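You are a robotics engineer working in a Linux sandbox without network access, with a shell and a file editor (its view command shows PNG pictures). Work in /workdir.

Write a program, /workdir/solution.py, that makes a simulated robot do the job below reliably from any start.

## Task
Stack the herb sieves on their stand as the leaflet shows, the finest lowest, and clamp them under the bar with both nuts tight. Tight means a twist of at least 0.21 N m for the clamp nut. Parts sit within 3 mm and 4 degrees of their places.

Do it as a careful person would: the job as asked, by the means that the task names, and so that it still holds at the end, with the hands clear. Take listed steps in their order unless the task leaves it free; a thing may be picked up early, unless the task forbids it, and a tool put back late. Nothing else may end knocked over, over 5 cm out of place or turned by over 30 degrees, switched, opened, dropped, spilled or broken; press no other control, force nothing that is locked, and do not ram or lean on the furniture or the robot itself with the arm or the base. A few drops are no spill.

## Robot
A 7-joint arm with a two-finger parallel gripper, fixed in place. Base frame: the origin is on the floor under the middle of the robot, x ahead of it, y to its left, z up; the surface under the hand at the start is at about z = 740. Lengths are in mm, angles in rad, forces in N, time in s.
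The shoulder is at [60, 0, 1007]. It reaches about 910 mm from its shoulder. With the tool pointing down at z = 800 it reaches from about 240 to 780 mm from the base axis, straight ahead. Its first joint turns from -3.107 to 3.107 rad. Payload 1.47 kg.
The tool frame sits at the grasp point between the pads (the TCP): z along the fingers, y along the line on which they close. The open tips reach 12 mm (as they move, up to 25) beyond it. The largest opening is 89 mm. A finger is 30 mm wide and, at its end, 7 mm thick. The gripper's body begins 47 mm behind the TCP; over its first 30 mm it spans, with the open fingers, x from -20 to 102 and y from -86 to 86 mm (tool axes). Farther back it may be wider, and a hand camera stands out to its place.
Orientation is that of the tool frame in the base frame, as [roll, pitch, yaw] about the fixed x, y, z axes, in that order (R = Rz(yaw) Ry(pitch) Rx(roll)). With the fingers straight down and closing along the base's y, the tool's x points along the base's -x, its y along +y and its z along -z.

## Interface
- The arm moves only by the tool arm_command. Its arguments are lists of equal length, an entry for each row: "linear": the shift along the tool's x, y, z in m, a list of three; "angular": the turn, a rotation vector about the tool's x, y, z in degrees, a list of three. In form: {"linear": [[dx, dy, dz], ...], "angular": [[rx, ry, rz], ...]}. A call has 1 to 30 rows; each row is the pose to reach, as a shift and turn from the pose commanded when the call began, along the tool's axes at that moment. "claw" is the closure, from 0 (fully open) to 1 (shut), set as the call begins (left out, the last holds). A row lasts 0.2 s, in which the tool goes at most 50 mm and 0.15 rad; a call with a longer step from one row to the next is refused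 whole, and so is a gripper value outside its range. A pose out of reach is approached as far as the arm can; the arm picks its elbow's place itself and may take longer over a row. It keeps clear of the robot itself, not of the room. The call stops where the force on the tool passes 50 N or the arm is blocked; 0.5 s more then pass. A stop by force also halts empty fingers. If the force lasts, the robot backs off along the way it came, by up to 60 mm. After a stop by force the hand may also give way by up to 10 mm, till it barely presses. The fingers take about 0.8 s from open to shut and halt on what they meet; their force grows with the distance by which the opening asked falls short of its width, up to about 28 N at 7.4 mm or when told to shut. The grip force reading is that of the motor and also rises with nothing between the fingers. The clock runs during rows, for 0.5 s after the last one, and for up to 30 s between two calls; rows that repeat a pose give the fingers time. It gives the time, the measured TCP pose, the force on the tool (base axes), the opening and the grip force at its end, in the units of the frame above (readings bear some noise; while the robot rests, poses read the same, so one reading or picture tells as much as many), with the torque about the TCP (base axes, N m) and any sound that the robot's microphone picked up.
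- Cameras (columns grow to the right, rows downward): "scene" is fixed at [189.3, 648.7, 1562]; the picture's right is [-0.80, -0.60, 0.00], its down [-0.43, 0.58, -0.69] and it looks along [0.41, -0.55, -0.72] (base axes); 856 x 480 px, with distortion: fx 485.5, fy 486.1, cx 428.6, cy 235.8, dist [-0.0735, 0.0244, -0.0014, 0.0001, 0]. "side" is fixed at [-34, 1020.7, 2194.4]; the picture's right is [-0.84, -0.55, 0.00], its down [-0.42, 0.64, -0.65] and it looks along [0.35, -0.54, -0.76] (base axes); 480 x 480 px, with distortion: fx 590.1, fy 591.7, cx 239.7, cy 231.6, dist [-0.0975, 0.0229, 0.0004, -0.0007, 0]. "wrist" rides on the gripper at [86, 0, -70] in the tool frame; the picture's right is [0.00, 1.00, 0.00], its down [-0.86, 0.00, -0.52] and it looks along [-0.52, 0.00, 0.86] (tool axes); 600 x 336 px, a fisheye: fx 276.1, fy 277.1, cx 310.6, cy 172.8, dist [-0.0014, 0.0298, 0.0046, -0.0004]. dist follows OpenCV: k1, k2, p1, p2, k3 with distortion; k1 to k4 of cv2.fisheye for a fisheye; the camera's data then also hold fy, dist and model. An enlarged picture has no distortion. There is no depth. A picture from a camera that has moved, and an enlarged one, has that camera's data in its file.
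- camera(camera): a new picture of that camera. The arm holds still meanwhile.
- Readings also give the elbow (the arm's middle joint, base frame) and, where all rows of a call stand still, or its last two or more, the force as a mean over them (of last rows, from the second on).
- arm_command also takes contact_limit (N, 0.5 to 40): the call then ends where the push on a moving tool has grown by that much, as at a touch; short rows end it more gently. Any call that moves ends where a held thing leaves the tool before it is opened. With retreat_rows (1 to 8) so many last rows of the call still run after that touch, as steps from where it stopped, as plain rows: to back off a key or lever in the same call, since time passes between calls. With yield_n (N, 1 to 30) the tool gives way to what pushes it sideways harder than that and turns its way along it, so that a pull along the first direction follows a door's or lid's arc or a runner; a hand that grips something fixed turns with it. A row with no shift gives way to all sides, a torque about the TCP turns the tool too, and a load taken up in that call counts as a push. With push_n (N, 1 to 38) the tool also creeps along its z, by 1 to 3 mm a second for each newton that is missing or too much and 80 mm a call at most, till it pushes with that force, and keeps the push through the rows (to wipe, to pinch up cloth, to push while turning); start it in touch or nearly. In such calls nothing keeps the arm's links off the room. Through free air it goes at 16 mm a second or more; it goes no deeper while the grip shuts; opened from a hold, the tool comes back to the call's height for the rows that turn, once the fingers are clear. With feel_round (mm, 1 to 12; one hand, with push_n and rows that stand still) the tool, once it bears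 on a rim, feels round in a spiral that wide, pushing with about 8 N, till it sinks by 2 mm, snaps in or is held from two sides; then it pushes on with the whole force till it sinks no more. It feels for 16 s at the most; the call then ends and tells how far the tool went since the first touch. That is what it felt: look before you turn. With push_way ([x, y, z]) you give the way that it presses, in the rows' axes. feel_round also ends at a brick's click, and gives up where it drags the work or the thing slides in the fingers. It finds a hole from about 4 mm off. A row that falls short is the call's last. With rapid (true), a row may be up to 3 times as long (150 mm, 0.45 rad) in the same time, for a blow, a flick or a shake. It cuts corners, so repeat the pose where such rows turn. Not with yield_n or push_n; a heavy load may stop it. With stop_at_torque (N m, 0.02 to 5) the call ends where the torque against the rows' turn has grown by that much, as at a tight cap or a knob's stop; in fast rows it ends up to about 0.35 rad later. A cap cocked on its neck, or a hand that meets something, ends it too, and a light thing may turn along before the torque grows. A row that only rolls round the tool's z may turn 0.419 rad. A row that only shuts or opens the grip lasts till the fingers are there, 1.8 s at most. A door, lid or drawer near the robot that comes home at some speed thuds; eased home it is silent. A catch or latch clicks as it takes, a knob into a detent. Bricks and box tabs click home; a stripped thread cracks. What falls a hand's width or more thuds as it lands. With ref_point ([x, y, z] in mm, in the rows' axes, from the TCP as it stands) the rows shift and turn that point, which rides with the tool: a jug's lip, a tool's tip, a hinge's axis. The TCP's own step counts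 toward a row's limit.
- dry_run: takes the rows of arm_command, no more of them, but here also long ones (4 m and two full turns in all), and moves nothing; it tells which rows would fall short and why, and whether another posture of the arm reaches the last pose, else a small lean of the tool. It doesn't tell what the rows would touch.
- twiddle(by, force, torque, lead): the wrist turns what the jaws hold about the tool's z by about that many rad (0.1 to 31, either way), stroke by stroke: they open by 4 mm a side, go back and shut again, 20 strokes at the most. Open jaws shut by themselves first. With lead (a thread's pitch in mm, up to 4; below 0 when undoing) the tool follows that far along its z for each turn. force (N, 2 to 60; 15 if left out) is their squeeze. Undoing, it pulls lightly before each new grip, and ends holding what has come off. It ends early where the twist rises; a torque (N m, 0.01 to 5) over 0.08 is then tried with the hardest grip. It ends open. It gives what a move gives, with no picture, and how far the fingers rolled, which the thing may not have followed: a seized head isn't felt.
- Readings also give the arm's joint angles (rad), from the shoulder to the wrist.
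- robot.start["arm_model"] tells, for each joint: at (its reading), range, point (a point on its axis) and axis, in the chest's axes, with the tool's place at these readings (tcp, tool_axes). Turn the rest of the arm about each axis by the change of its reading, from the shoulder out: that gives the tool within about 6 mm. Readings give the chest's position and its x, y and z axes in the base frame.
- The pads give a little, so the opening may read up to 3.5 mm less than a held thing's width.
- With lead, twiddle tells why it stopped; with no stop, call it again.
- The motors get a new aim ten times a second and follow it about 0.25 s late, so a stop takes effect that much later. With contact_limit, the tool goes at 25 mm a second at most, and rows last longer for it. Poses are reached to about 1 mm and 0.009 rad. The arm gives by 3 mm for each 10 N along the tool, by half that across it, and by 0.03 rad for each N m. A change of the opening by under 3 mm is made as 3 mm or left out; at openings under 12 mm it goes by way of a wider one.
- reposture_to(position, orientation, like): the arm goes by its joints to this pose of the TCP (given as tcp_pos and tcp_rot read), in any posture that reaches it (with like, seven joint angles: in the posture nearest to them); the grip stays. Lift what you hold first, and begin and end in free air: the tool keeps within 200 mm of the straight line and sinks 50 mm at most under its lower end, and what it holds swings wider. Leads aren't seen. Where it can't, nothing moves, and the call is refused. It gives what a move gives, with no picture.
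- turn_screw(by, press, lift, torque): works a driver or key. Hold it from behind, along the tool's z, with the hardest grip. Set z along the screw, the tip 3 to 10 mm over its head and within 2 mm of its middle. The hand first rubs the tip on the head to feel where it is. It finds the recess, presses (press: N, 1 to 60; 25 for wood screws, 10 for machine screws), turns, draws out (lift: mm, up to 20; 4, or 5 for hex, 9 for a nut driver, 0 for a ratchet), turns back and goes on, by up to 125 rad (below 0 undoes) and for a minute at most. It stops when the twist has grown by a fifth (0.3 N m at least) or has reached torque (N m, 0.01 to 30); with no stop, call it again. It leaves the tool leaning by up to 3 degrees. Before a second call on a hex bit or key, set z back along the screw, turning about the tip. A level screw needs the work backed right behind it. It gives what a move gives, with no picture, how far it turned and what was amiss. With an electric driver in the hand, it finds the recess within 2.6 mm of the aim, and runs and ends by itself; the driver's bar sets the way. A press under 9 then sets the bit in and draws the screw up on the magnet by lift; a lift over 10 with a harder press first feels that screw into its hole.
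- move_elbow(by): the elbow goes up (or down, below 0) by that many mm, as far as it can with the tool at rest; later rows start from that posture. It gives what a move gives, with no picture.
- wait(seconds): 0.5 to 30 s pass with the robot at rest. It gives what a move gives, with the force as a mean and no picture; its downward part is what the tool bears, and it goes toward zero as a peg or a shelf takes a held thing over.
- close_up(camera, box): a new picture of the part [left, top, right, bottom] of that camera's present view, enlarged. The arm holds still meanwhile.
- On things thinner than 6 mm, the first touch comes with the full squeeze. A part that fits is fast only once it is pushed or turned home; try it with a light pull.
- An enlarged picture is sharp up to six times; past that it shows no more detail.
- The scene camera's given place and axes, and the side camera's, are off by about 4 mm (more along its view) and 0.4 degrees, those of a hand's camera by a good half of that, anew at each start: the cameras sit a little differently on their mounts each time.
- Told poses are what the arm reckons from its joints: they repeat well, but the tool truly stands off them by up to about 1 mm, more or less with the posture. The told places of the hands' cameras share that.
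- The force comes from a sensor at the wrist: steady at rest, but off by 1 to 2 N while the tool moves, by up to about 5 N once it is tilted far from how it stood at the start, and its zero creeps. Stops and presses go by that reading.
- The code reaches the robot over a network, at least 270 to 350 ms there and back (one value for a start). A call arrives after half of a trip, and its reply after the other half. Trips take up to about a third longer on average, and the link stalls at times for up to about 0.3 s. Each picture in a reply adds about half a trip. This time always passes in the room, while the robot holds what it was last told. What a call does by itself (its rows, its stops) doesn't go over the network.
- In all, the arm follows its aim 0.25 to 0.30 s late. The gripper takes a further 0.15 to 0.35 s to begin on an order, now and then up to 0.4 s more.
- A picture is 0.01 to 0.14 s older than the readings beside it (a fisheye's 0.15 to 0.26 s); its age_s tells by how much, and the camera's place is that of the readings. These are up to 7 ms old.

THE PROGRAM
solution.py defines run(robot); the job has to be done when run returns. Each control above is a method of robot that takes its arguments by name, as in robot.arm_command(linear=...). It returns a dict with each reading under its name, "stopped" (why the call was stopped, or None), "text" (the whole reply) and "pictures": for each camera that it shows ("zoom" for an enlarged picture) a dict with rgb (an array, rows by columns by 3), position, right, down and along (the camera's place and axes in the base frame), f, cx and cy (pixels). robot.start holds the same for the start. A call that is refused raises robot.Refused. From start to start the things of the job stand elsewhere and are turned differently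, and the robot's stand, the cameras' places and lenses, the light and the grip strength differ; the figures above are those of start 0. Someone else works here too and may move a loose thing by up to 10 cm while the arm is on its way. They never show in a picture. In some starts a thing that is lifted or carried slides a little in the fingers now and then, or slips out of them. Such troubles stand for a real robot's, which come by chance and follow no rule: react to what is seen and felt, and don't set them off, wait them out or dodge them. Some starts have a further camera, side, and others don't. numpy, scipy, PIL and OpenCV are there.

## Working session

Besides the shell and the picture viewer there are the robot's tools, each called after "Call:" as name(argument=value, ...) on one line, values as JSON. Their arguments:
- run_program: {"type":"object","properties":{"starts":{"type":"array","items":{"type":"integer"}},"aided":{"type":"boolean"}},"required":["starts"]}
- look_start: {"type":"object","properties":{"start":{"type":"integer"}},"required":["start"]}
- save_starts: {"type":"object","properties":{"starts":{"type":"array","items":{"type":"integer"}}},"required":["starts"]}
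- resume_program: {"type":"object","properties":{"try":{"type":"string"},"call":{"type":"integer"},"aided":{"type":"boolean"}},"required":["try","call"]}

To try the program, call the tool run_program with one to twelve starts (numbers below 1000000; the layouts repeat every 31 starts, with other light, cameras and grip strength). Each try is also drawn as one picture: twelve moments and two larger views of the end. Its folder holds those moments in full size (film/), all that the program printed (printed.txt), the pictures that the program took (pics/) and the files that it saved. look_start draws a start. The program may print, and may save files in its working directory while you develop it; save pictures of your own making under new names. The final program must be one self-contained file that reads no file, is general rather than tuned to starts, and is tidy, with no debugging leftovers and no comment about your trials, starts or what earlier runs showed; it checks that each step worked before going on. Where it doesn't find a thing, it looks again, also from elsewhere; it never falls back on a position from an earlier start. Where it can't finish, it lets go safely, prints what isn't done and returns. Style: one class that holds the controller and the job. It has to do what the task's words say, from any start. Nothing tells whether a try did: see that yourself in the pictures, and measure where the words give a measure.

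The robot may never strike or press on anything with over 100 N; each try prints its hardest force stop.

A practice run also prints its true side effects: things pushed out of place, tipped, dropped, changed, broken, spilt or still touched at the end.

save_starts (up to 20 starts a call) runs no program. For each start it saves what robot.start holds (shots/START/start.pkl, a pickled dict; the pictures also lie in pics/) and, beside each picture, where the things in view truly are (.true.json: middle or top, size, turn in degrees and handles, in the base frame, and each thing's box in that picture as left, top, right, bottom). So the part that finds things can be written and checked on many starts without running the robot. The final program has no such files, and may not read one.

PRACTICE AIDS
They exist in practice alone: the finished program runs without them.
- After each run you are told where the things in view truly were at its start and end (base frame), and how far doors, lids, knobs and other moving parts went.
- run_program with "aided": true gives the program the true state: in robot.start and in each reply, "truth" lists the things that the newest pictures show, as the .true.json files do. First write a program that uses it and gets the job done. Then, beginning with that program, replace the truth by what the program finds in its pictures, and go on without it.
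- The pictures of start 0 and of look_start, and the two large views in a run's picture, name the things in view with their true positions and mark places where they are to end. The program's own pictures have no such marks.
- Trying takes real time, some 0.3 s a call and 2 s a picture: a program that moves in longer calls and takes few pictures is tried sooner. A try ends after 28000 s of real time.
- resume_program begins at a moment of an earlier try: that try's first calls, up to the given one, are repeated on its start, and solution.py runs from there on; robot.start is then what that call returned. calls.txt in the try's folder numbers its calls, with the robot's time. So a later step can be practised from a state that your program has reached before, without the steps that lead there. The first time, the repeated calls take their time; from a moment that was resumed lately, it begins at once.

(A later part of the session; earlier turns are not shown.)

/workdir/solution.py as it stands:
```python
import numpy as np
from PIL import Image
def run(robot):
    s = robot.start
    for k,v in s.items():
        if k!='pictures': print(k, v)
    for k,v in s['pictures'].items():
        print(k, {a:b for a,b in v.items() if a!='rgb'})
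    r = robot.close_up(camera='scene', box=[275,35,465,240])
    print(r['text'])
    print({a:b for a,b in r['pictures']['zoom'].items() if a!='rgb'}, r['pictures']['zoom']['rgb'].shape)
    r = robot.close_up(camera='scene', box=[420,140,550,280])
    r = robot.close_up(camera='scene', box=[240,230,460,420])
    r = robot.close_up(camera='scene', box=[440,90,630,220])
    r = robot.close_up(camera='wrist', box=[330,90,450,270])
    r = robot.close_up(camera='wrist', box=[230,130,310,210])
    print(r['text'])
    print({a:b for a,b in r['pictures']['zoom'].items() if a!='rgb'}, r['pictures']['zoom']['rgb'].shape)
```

View /tmp/scene0.png

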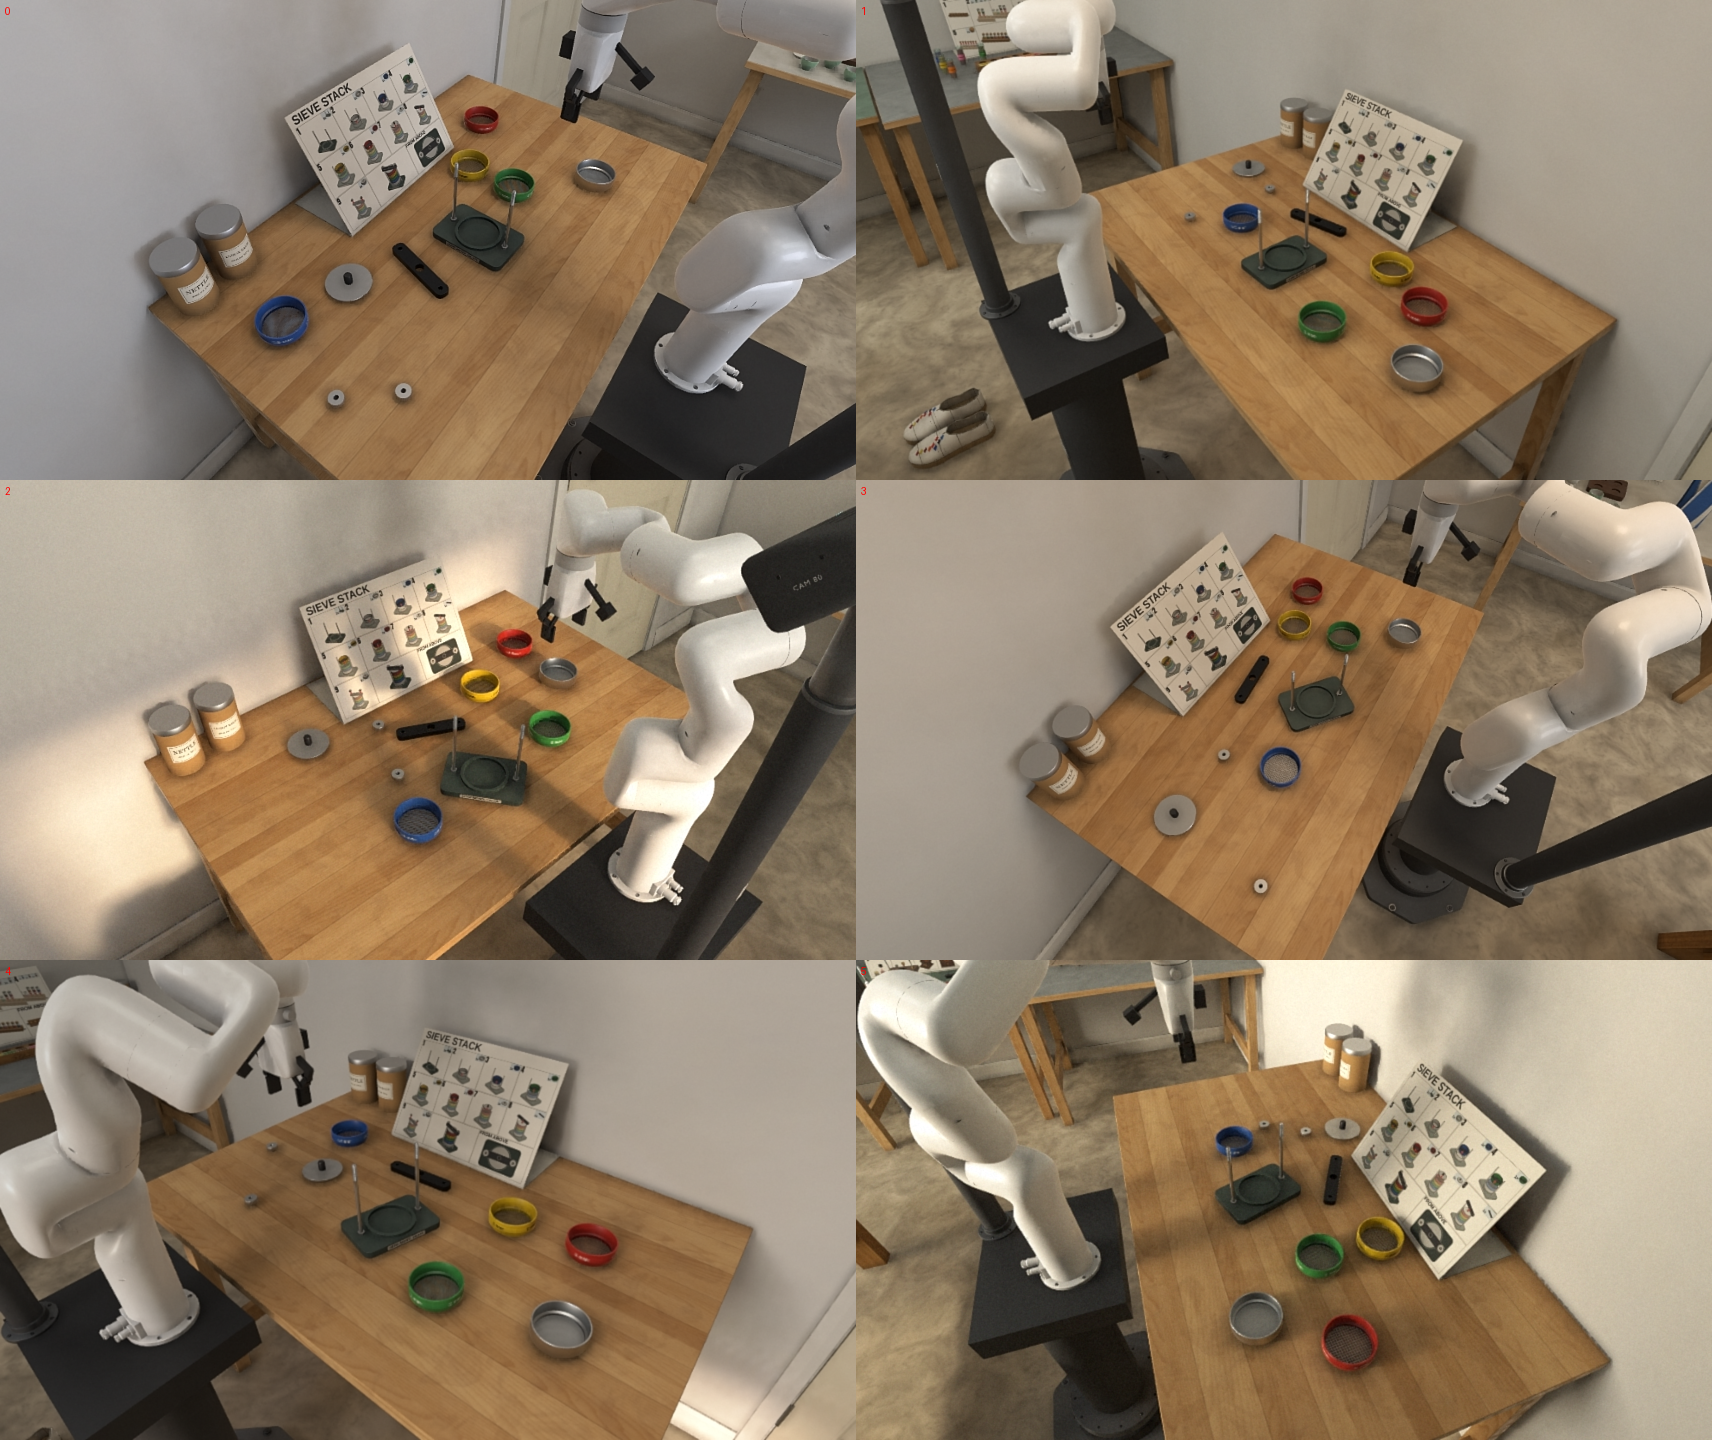

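View /tmp/scene1.png

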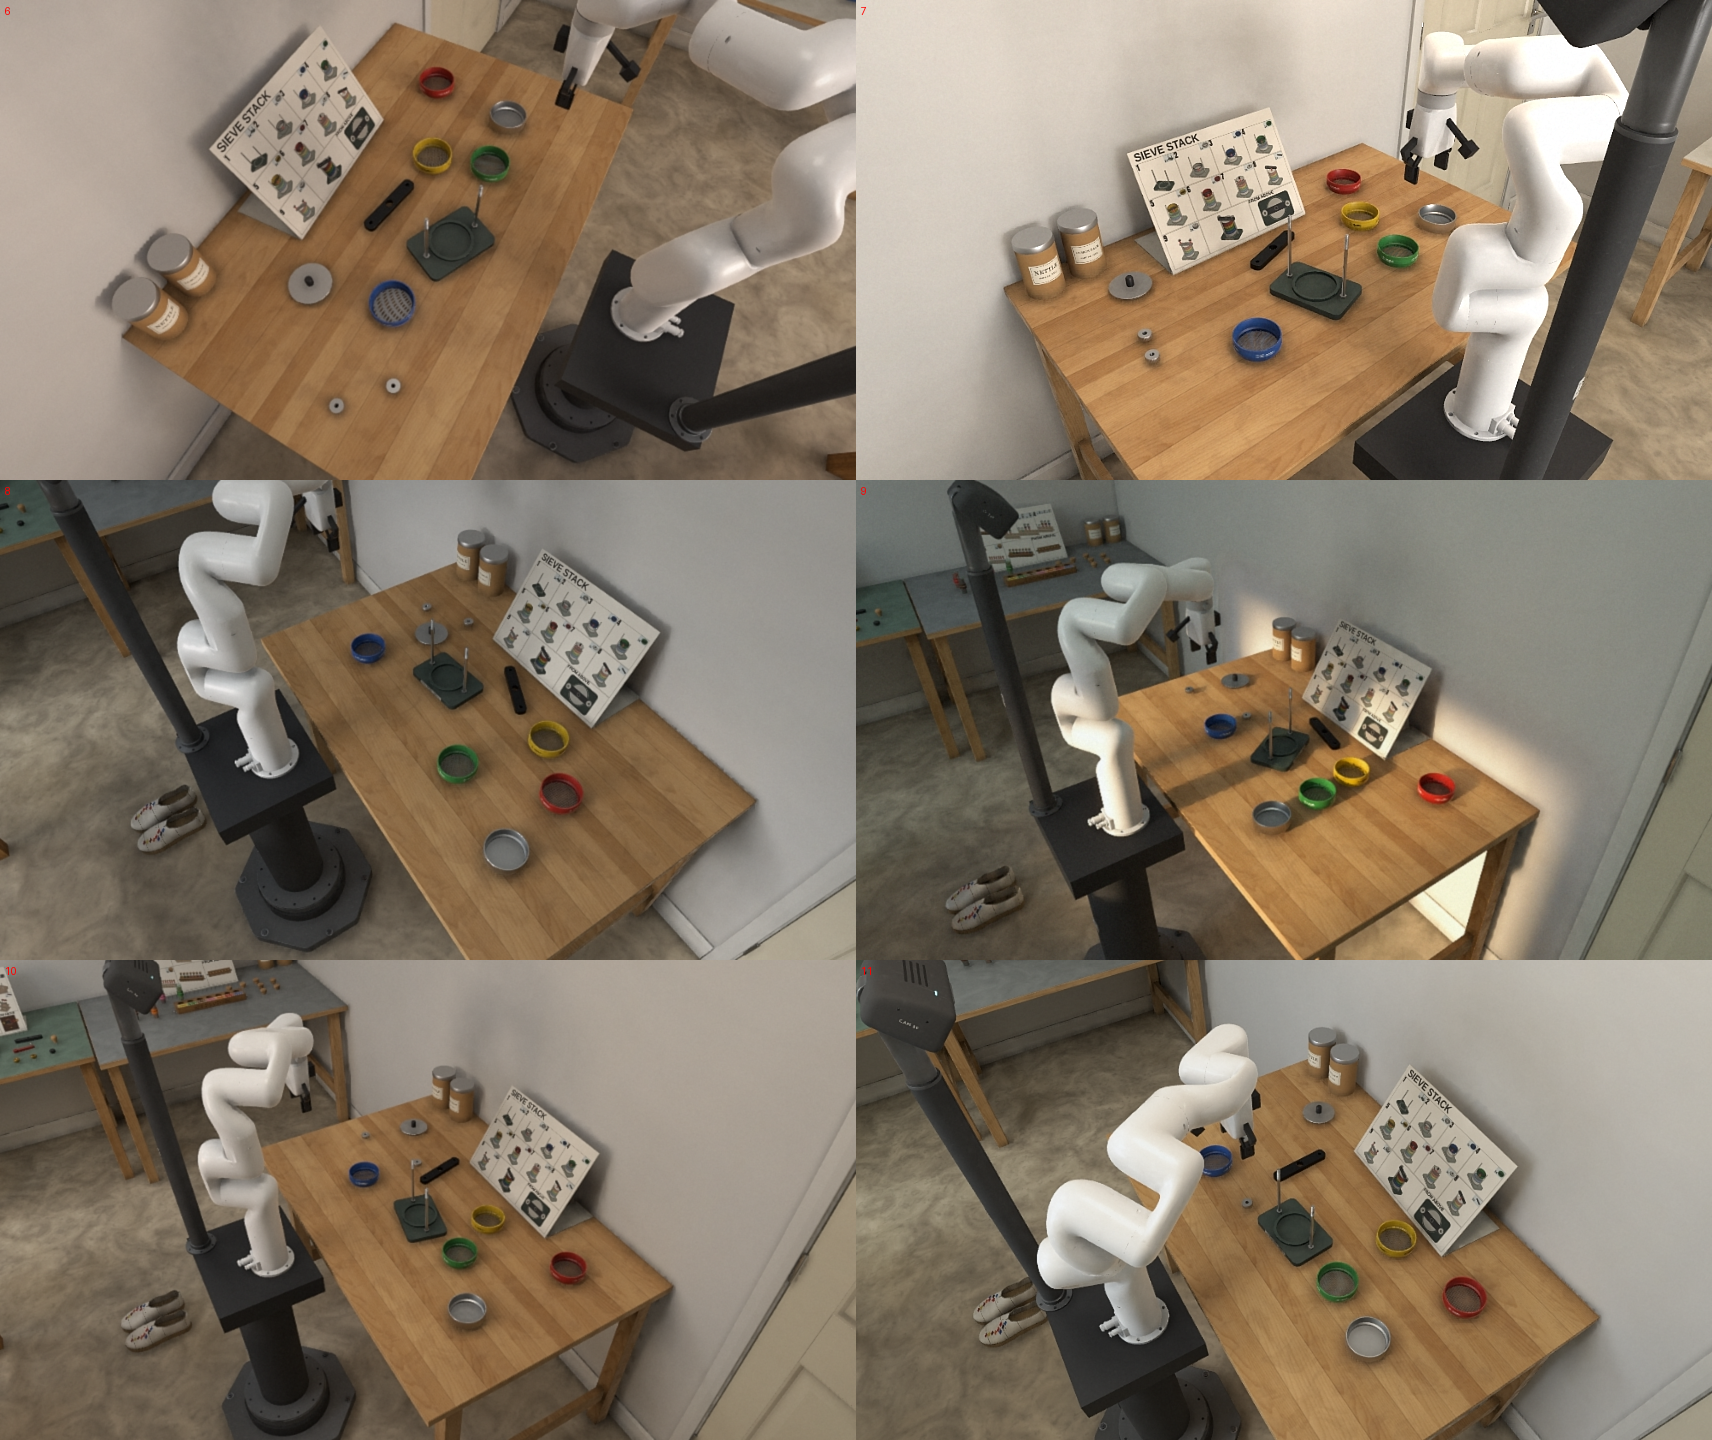

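View /tmp/scene2.png

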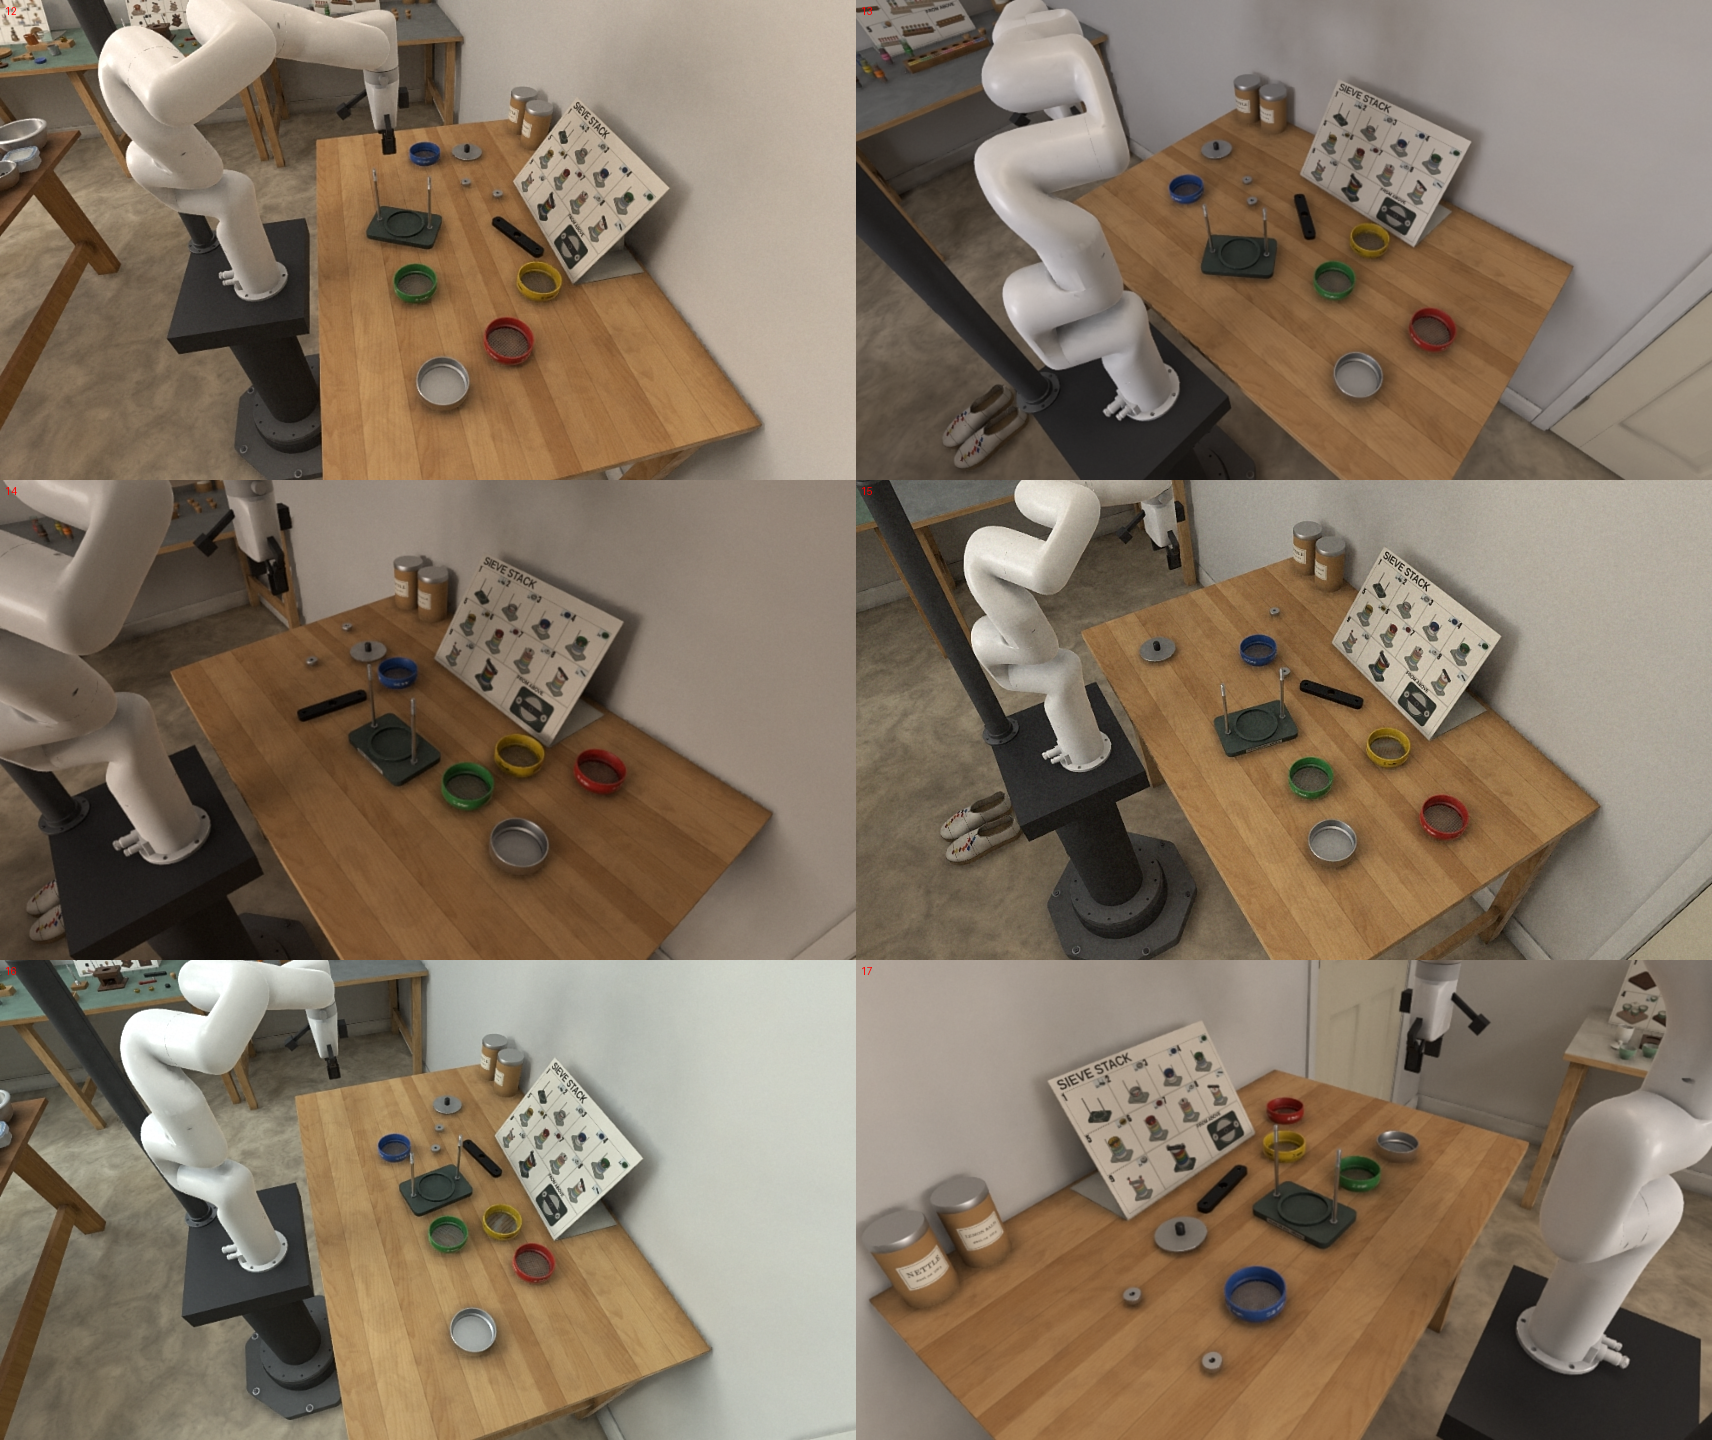

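```bash
mkdir -p /workdir/dev; cd /workdir; cat > dev/lib0.py <<'EOF'
import numpy as np, cv2, pickle, time
from scipy.spatial.transform import Rotation as Rot
np.set_printoptions(precision=2, suppress=True, linewidth=160)
def down(yaw, tilt=0.0):
    """tool pointing down; yaw 0: tool x = -base x. tilt>0: fingers lean toward tool -x (outward)"""
    return Rot.from_euler('z',yaw,degrees=True).as_matrix()@np.diag([-1.,1,-1])@Rot.from_euler('y',-tilt,degrees=True).as_matrix()
class B:
    def __init__(s, robot):
        s.r=robot; s.st=robot.start; s.log=[]
    def upd(s,r):
        if 'tcp_pos' in r: s.st=r
        return r
    @property
    def p(s): return np.array(s.st['tcp_pos'],float)
    @property
    def R(s): return Rot.from_euler('xyz',s.st['tcp_rot']).as_matrix()
    def go(s,p=None,R=None,step=40,astep=7.5,hold=0,**kw):
        p=s.p if p is None else np.array(p,float); R=s.R if R is None else R
        for _ in range(5):
            d=s.R.T@(p-s.p); w=Rot.from_matrix(s.R.T@R).as_rotvec(degrees=True)
            n=int(max(1,np.ceil(np.linalg.norm(d)/step),np.ceil(np.linalg.norm(w)/astep)))
            m=min(n,30-hold)
            f=[(i+1)/n for i in range(m)]+[m/n]*hold
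            r=s.upd(s.r.arm_command(linear=[(d*k/1000).tolist() for k in f],angular=[(w*k).tolist() for k in f],**kw))
            if m==n or r['stopped']: break
        return r
    def claw(s,c,n=3):
        return s.upd(s.r.arm_command(linear=[[0,0,0]]*n,angular=[[0,0,0]]*n,claw=c))
    def show(s,tag=''):
        r=s.st
        print(tag,'t',r['time'],'p',r['tcp_pos'],'rot',r['tcp_rot'],'F',r['force'],'T',r['torque'],'op',r['opening'],r['finger_force'],'q',r['joint angles'],'STOP' if r['stopped'] else '',r['stopped'] or '')
    def truth(s,name,i=0):
        return [t for t in s.r.start['truth'] if t['name']==name][i]
    def px(s,pic,P):
        P=np.atleast_2d(P)-pic['position']
        c=P@np.array([pic['right'],pic['down'],pic['along']]).T
        x=c[:,0]/c[:,2]; y=c[:,1]/c[:,2]
        if pic.get('model')=='fisheye':
            r=np.hypot(c[:,0],c[:,1])+1e-9; th=np.arctan2(r,c[:,2]); k=pic['dist']
            td=th*(1+k[0]*th**2+k[1]*th**4+k[2]*th**6+k[3]*th**8); x=c[:,0]/r*td; y=c[:,1]/r*td
        elif pic.get('model')=='radial':
            k=pic['dist']; r2=x*x+y*y; g=1+k[0]*r2+k[1]*r2*r2+k[4]*r2**3
            x,y=x*g+2*k[2]*x*y+k[3]*(r2+2*x*x), y*g+k[2]*(r2+2*y*y)+2*k[3]*x*y
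        return np.c_[pic['f']*x+pic['cx'],pic.get('fy',pic['f'])*y+pic['cy']]
    def cam(s,c='wrist'):
        return s.r.camera(camera=c)['pictures'][c]
    def zoom(s,pic,P,c='wrist',pad=4):
        u=s.px(pic,P); h,w=pic['rgb'].shape[:2]
        box=[max(0,int(u[:,0].min()-pad)),max(0,int(u[:,1].min()-pad)),min(w,int(u[:,0].max()+pad)),min(h,int(u[:,1].max()+pad))]
        r=s.r.close_up(camera=c,box=box); print('zoom',box,r['text'],r['pictures']['zoom']['rgb'].shape)
        return r['pictures']['zoom']
def cube(c,r,h=None):
    h=r if h is None else h
    return np.array([[c[0]+a*r,c[1]+b*r,c[2]+d*h] for a in(-1,1) for b in(-1,1) for d in(-1,1)])
EOF
cat > dev/e1.py <<'EOF'
def run(robot):
    import os; print(os.getcwd(), os.path.exists('/workdir/dev/lib0.py'))
    b=B(robot)
    t=time.time(); r=b.go([480,-31,1000],down(0)); print(time.time()-t); print(r['text']); print(r.keys(), r.get('pictures',{}).keys())
    b.go([560,-31,1000],down(0)); b.show()
    pic=b.cam()
    b.zoom(pic,cube([554,-31,755],70,5))
    b.zoom(pic,cube([484,-30,915],15,15))
    b.zoom(pic,cube([624,-32,915],15,15))
    # leaflet
    b.go([520,-31,1060],down(0,20)); b.show()
    pic=b.cam()
    r=robot.close_up(camera='wrist',box=[200,110,420,320])
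    pic=b.cam('scene')
    b.zoom(pic,cube(b.p+[-30,0,60],90,90),'scene')
    pic=b.cam('side')
    b.zoom(pic,cube(b.p+[-30,0,60],90,90),'side')
    b.go([560,-225,1000],down(0)); b.go([580,-225,850],down(0)); b.show()
    pic=b.cam(); b.zoom(pic,cube([573,-225,756],52,17))
    b.go([430,-387,850],down(-40)); b.show()
    pic=b.cam(); b.zoom(pic,cube([424,-387,756],52,17))
    b.go([430,-387,1000],down(-40)); b.go([453,368,1000],down(30)); b.go([453,368,810],down(30)); b.show()
    pic=b.cam(); b.zoom(pic,cube([453,368,748],17,10))
    b.go([620,220,850],down(20)); b.show()
    pic=b.cam(); b.zoom(pic,cube([700,245,756],52,17))
    b.go([620,128,880],down(-14)); b.show()
    pic=b.cam(); b.zoom(pic,cube([602,128,747],80,8))
    print(robot.dry_run(linear=[[-0.3,0,0]],angular=[[0,0,0]]))
EOF
cat dev/lib0.py dev/e1.py > solution.py
```

```text
(no output)
```

Call:
run_program(starts=[0], aided=true)

```text
start 0: the program ran to its end; ended at 36 s after 32 calls; force stops 0; side effects: none; picture: runs/003_start0/film.png
truly, at the start (base frame, mm): sieve stand middle [554.0, -31.0, 832.0], turned 179.0 degrees; catch pan middle [424.0, -387.0, 756.0], turned 154.0 degrees; blue sieve middle [733.0, 399.0, 756.0], turned 49.0 degrees; green sieve middle [573.0, -225.0, 756.0], turned -90.0 degrees; yellow sieve middle [706.0, -224.0, 756.0], turned -80.0 degrees; red sieve middle [797.0, -423.0, 756.0], turned -132.0 degrees; sieve lid middle [700.0, 245.0, 756.0], turned 19.0 degrees; clamp bar middle [602.0, 128.0, 747.0], turned -14.0 degrees; clamp nut middle [453.0, 368.0, 748.0], turned 105.0 degrees; clamp nut middle [539.0, 449.0, 748.0], turned 139.0 degrees
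truly, at the end (base frame, mm): sieve stand middle [554.0, -31.0, 832.0], turned 179.0 degrees; catch pan middle [424.0, -387.0, 756.0], turned 154.0 degrees; blue sieve middle [733.0, 399.0, 756.0], turned 49.0 degrees; green sieve middle [573.0, -225.0, 756.0], turned -90.0 degrees; yellow sieve middle [706.0, -224.0, 756.0], turned -80.0 degrees; red sieve middle [797.0, -423.0, 756.0], turned -132.0 degrees; sieve lid middle [700.0, 245.0, 756.0], turned 19.0 degrees; clamp bar middle [602.0, 128.0, 747.0], turned -14.0 degrees; clamp nut middle [453.0, 368.0, 748.0], turned 105.0 degrees; clamp nut middle [539.0, 449.0, 748.0], turned 139.0 degrees; leaflet middle [887.0, -68.0, 873.0], turned -89.0 degrees; lemon balm canister middle [935.0, 355.0, 811.0], turned -95.0 degrees
 -0.04, -0.01] op 88.8 0.1 q [-1.881, -1.302, 1.604, 1.524, 1.302, 1.557, 2.531]  
zoom [228, 163, 398, 308] 3.14 times; it has an f, cx and cy of its own (600, 600, 3)
 t 34.8 p [619.0, 128.4, 880.2] rot [3.138, 0.005, 2.894] F [0.0, -0.2, -0.5] T [0.04, 0.01, 0.0] op 88.8 0.0 q [-1.937, -1.274, 1.522, 1.641, 1.276, 1.592, 2.943]  
zoom [168, 0, 420, 220] 1.91 times; it has an f, cx and cy of its own (600, 600, 3)
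{'stopped': None, 'text': 'would fall short: row 1 (row 1: joint 7 at its end (1 is at the shoulder); short by 196.0 mm and 0.0 rad; no clear posture reaches the last pose from here)', 'would fall short': 'row 1 (row 1: joint 7 at its end (1 is at the shoulder); short by 196.0 mm and 0.0 rad; no clear posture reaches the last pose from here)', 'truth': [{'name': 'sieve stand', 'centre': [554.0, -31.0, 832.0], 'size': [184.0, 124.0, 185.0], 'yaw': 179.0, 'tilt': 0, 'foot_top_z': [740.0, 925.0]}, {'name': 'catch pan', 'centre': [424.0, -387.0, 756.0], 'size': [100.0, 100.0, 33.0], 'yaw': 154.0, 'tilt': 0, 'foot_top_z': [740.0, 773.0]}, {'name': 'blue sieve', 'centre': [733.0, 399.0, 756.0], 'size': [100.0, 100.0, 33.0], 'yaw': 49.0, 'tilt': 0, 'foot_top_z': [740.0, 773.0]}, {'name': 'green sieve', 'centre': [573.0, -225.0, 756.0], 'size': [100.0, 100.0, 33.0], 'yaw': -90.0, 'tilt': 0, 'foot_top_z': [740.0, 773.0]}, {'name': 'yellow sieve', 'centre': [706.0, -224.0, 756.0], 'size': [100.0, 100.0, 33.0], 'yaw': -80.0, 'tilt': 0, 'foot_top_z': [740.0, 773.0]}, {'name': 'red sieve', 'centre': [797.0, -423.0, 756.0], 'size': [100.0, 100.0, 33.0], 'yaw': -132.0, 'tilt': 0, 'foot_top_z': [740.0, 773.0]}, {'name': 'sieve lid', 'centre': [700.0, 245.0, 756.0], 'size': [100.0, 100.0, 33.0], 'yaw': 19.0, 'tilt': 0, 'foot_top_z': [740.0, 773.0]}, {'name': 'clamp bar', 'centre': [602.0, 128.0, 747.0], 'size': [172.0, 32.0, 15.0], 'yaw': -14.0, 'tilt': 0, 'foot_top_z': [740.0, 755.0]}, {'name': 'clamp nut', 'centre': [453.0, 368.0, 748.0], 'size': [30.0, 30.0, 16.0], 'yaw': 105.0, 'tilt': 0, 'foot_top_z': [740.0, 756.0]}, {'name': 'clamp nut', 'centre': [539.0, 449.0, 748.0], 'size': [30.0, 30.0, 16.0], 'yaw': 139.0, 'tilt': 0, 'foot_top_z': [740.0, 756.0]}, {'name': 'leaflet', 'centre':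 [887.0, -68.0, 873.0], 'size': [420.0, 193.0, 265.0], 'yaw': -89.0, 'tilt': 0, 'foot_top_z': [740.0, 1005.0]}, {'name': 'lemon balm canister', 'centre': [935.0, 355.0, 811.0], 'size': [90.0, 90.0, 143.0], 'yaw': -95.0, 'tilt': 0, 'foot_top_z': [740.0, 883.0]}], 'pictures': {}}
```

```bash
cd /workdir; cut -c1-330 runs/003_start0/printed.txt | head -60; ls runs/003_start0/pics/*.png | xargs -n1 basename | tr '\n' ' '
cat > dev/mont.py <<'EOF'
import sys
from PIL import Image, ImageDraw
# usage: mont.py out cols cellw files...
out,cols,w=sys.argv[1],int(sys.argv[2]),int(sys.argv[3]); fs=sys.argv[4:]
ims=[Image.open(f).convert('RGB') for f in fs]
ims=[i.resize((w,int(i.height*w/i.width)),Image.LANCZOS) for i in ims]
rows=[ims[i:i+cols] for i in range(0,len(ims),cols)]
H=[max(i.height for i in r) for r in rows]
M=Image.new('RGB',(w*cols,sum(H))); y=0;k=0
for r,h in zip(rows,H):
    for j,i in enumerate(r):
        ImageDraw.Draw(i).text((3,3),fs[k].split('/')[-1][:-4],fill=(255,0,255)); k+=1
        M.paste(i,(j*w,y))
    y+=h
M.save(out)
EOF
```

```text
/workdir/runs/003_start0 True
1.6820368766784668
time: 2.4
tcp_pos: [479.8, -31.9, 999.8]
tcp_rot: [-3.141, 0.0, -3.141]
force: [-0.1, 0.0, -0.2]
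torque: [0.0, -0.01, 0.01]
opening: 88.8
finger_force: 0.1
joint angles: [-0.67, -0.216, 0.548, 2.14, 0.12, 1.189, 2.965]
elbow: [62.1, 33.1, 1303.1]
joints allow a turn about the tool's z of: [0.873, -6.109]
chest position: [-0.0, 0.0, 1007.0]
chest axes: [[1.0, 0.0, 0.0], [0.0, 1.0, 0.0], [0.0, 0.0, 1.0]]
dict_keys(['stopped', 'text', 'time', 'tcp_pos', 'tcp_rot', 'force', 'torque', 'opening', 'finger_force', 'joint angles', 'elbow', "joints allow a turn about the tool's z of", 'chest position', 'chest axes', 'truth', 'pictures']) dict_keys([])
 t 5.8 p [560.3, -29.8, 1000.3] rot [-3.141, 0.0, -3.141] F [-0.2, -0.3, 0.0] T [0.04, -0.02, 0.0] op 88.8 0.0 q [-1.967, -0.848, 1.426, 1.782, 0.836, 1.538, 2.492]  
zoom [242, 28, 378, 151] 3.92 times; it has an f, cx and cy of its own (600, 600, 3)
zoom [277, 7, 347, 74] 7.00 times; it has an f, cx and cy of its own (600, 600, 3)
zoom [283, 203, 334, 265] 8.11 times; it has an f, cx and cy of its own (600, 600, 3)
 t 9.0 p [519.3, -31.3, 1060.5] rot [3.136, 0.353, 3.138] F [-0.4, -0.4, -0.3] T [0.05, -0.06, 0.02] op 88.8 0.1 q [-1.539, -0.911, 1.009, 2.143, 0.979, 1.339, 2.37]  
zoom [446, 19, 614, 199] 2.60 times; it has an f, cx and cy of its own (479, 856, 3)
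zoom [240, 96, 344, 218] 3.91 times; it has an f, cx and cy of its own (480, 480, 3)
 t 15.5 p [579.8, -224.8, 849.5] rot [3.14, 0.0, 3.139] F [0.1, -0.3, 0.0] T [0.04, 0.0, 0.0] op 88.8 0.0 q [-2.602, -0.935, 1.876, 1.728, 0.953, 1.232, 2.164]  
zoom [213, 62, 411, 227] 2.74 times; it has an f, cx and cy of its own (600, 600, 3)
 t 18.4 p [430.6, -386.7, 850.3] rot [3.138, 0.0, 2.447] F [0.5, -0.5, -0.7] T [0.07, 0.06, -0.01] op 88.8 0.0 q [-2.878, -0.956, 1.77, 1.861, 1.011, 1.248, 2.396]  
zoom [186, 29, 422, 250] 2.16 times; it has an f, cx and cy of its own (600, 600, 3)
 t 29.0 p [453.4, 368.8, 811.0] rot [3.14, 0.004, -2.616] F [-0.1, -0.4, -0.1] T [0.05, -0.01, 0.0] op 88.8 0.0 q [-1.302, -1.333, 1.606, 1.847, 1.354, 1.471, 2.623]  
zoom [265, 132, 358, 227] 6.21 times; it has an f, cx and cy of its own (600, 600, 3)
 t 32.1 p [619.6, 219.3, 850.1] rot [3.138, -0.003, -2.789] F [-0.3, -0.9, -0.1] T [0.13, -0.04, -0.01] op 88.8 0.1 q [-1.881, -1.302, 1.604, 1.524, 1.302, 1.557, 2.531]  
zoom [228, 163, 398, 308] 3.14 times; it has an f, cx and cy of its own (600, 600, 3)
 t 34.8 p [619.0, 128.4, 880.2] rot [3.138, 0.005, 2.894] F [0.0, -0.2, -0.5] T [0.04, 0.01, 0.0] op 88.8 0.0 q [-1.937, -1.274, 1.522, 1.641, 1.276, 1.592, 2.943]  
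zoom [168, 0, 420, 220] 1.91 times; it has an f, cx and cy of its own (600, 600, 3)
{'stopped': None, 'text': 'would fall short: row 1 (row 1: joint 7 at its end (1 is at the shoulder); short by 196.0 mm and 0.0 rad; no clear posture reaches the last pose from here)', 'would fall short': 'row 1 (row 1: joint 7 at its end (1 is at the shoulder); short by 196.0 mm and 0.0 rad; no clear posture reaches the last po
000_scene.png 000_side.png 000_wrist.png 004_wrist.png 005_zoom.png 006_zoom.png 007_zoom.png 009_wrist.png 010_zoom.png 011_scene.png 012_zoom.png 013_side.png 014_zoom.png 018_wrist.png 019_zoom.png 021_wrist.png 022_zoom.png 028_wrist.png 029_zoom.png 031_wrist.png 032_zoom.png 035_wrist.png 036_zoom.png 
```

```bash
cd /workdir/runs/003_start0/pics; python3 ../../../dev/mont.py /tmp/a.png 3 500 005_zoom.png 006_zoom.png 007_zoom.png 019_zoom.png 022_zoom.png 029_zoom.png 032_zoom.png 036_zoom.png 010_zoom.png;  python3 ../../../dev/mont.py /tmp/b.png 2 600 004_wrist.png 018_wrist.png 012_zoom.png 035_wrist.png
```

```text
(no output)
```

View /tmp/a.png

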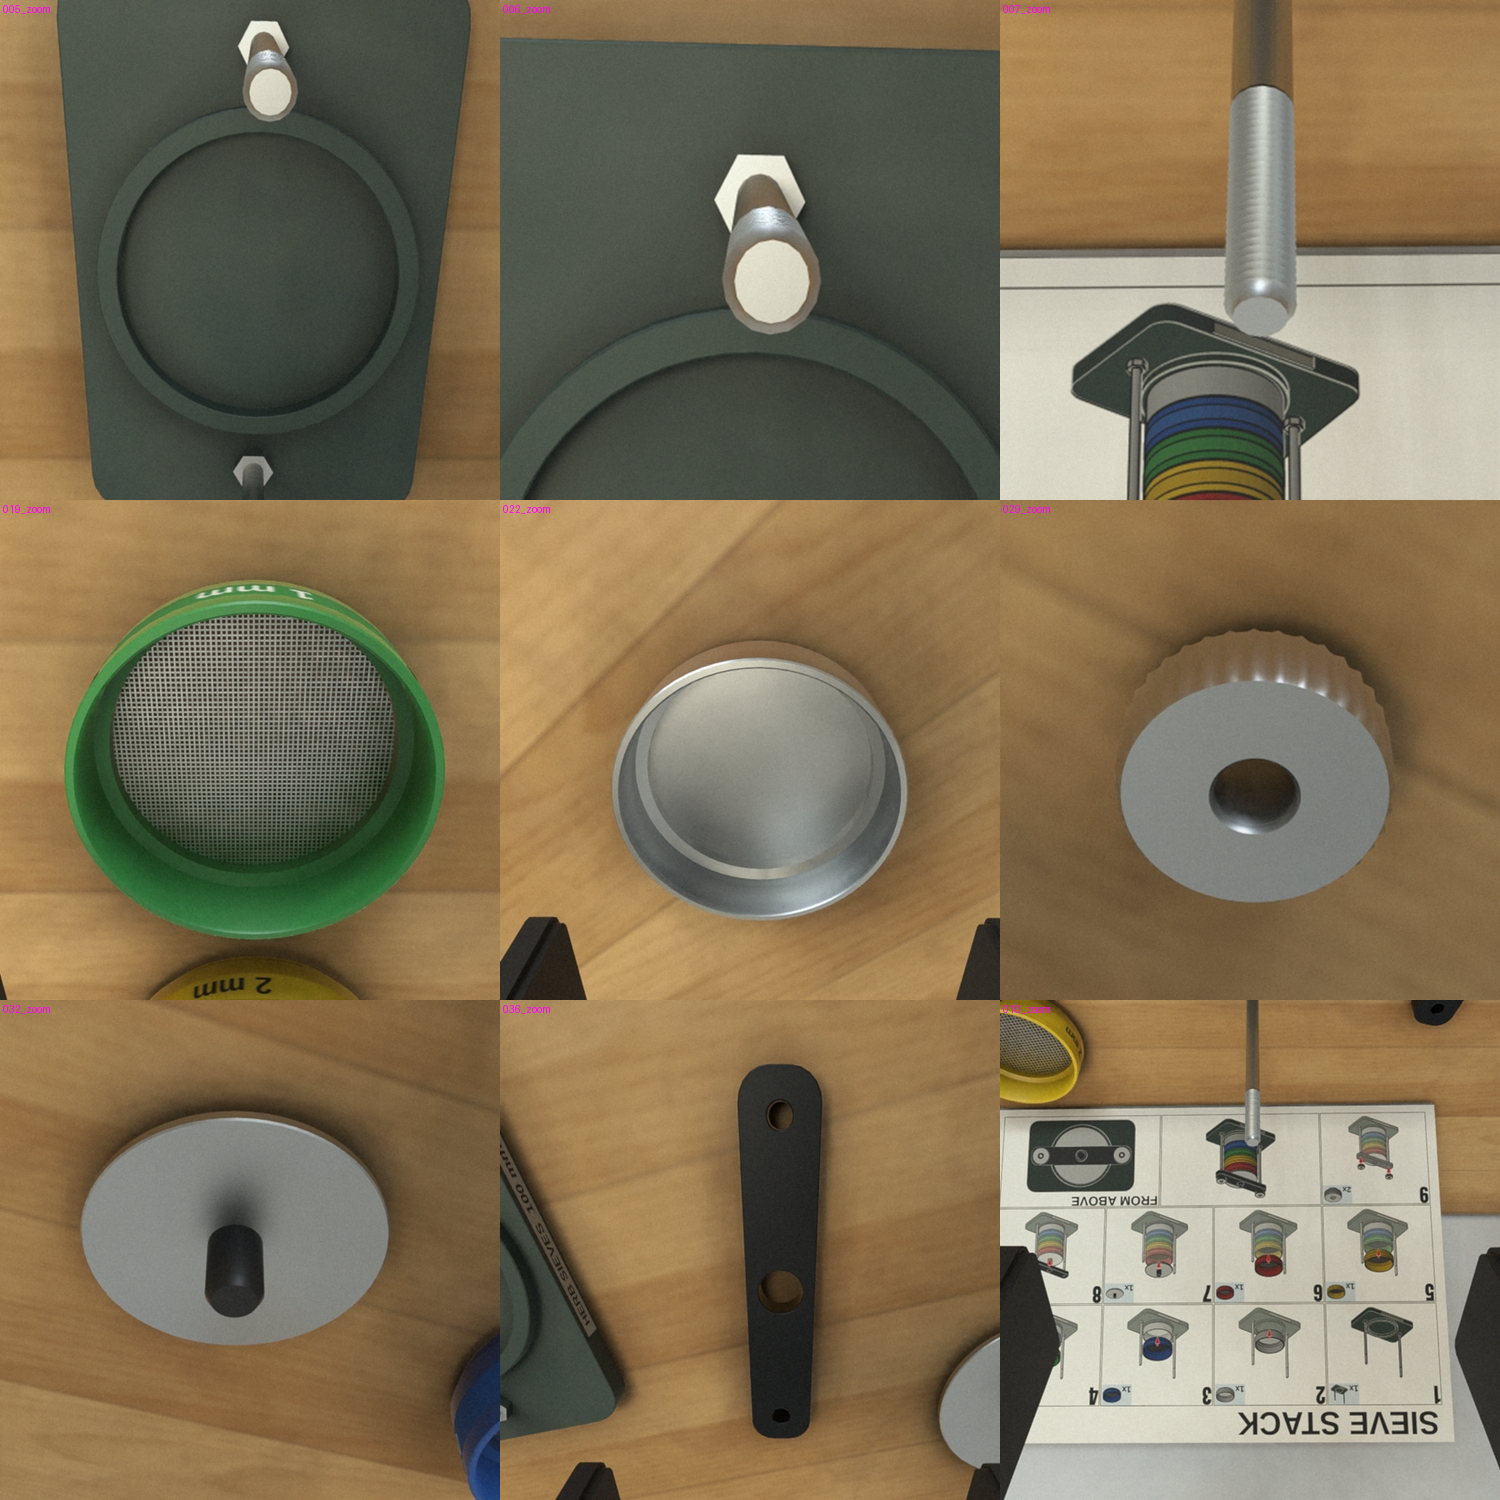

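View /tmp/b.png

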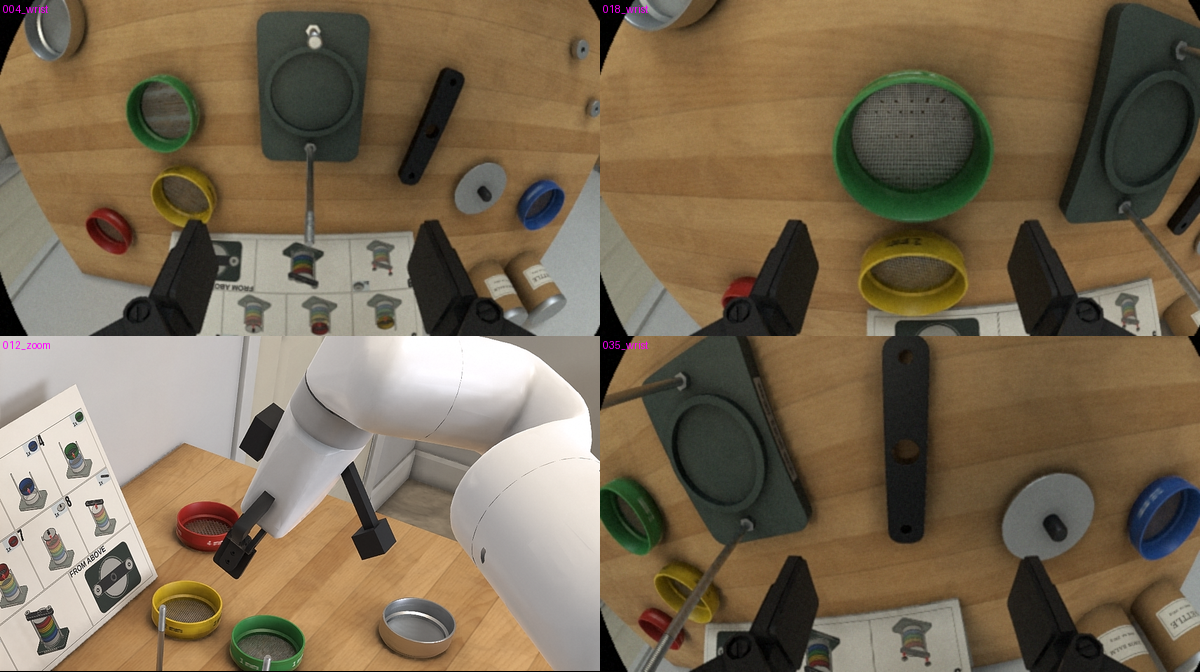

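```bash
cd /workdir; cat >> dev/lib0.py <<'EOF'
def ori(psi, tilt=0.0):
    """camera side toward azimuth psi; tilt>0: fingers lean toward the camera side"""
    return Rot.from_euler('z',psi,degrees=True).as_matrix()@np.diag([1.,-1,-1])@Rot.from_euler('y',tilt,degrees=True).as_matrix()
def eul(R): return Rot.from_matrix(R).as_euler('xyz').tolist()
EOF
cat > dev/e2.py <<'EOF'
def run(robot):
    b=B(robot)
    print(robot.start['arm_model'])
    r=b.upd(robot.reposture_to(position=[450,-100,1050],orientation=eul(ori(0)),like=[-0.2,0,0,1.8,0,1.3,-0.2])); print(r['text'])
    pic=b.cam()
    for psi in (0,45,90,135,90,0,-90,-135,0):
        b.go([554,-31,1010],ori(psi)); b.show(str(psi)); 
        if psi%90==0: b.cam()
    b.go([400,200,1010],ori(0)); b.show()
    b.go([400,200,900],ori(-30)); b.show()
    pic=b.cam('scene')
    b.claw(1.0); b.show()
    b.zoom(pic,cube(b.p+[0,0,90],70,100),'scene')
    b.go([400,200,900],ori(60)); b.show()
    b.zoom(pic,cube(b.p+[0,0,90],70,100),'scene')
    b.cam()
    for c in (0.9,0.8,0.7,0.6,0.5,0.4,0.3,0.2,0.1,0.0):
        b.claw(c,1); b.show(str(c))
    b.zoom(pic,cube(b.p+[0,0,90],70,100),'scene')
    b.go([560,300,900],ori(20)); b.show()
    b.go([700,380,860],ori(30,35)); b.show()
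    pic=b.cam(); b.zoom(pic,cube([733,399,756],52,17))
    b.go([560,300,1000],ori(20)); b.show()
    b.go([500,-300,1000],ori(-20)); b.show()
    b.go([760,-400,860],ori(-30,35)); b.show()
    pic=b.cam(); b.zoom(pic,cube([797,-423,756],52,17))
    b.go([500,-300,1000],ori(-20)); b.show()
    # low views
    b.go([500,-420,830],ori(-20,-35)); b.show()
    pic=b.cam(); b.zoom(pic,cube([424,-387,756],52,17))
EOF
cat dev/lib0.py dev/e2.py > solution.py
```

```text
(no output)
```

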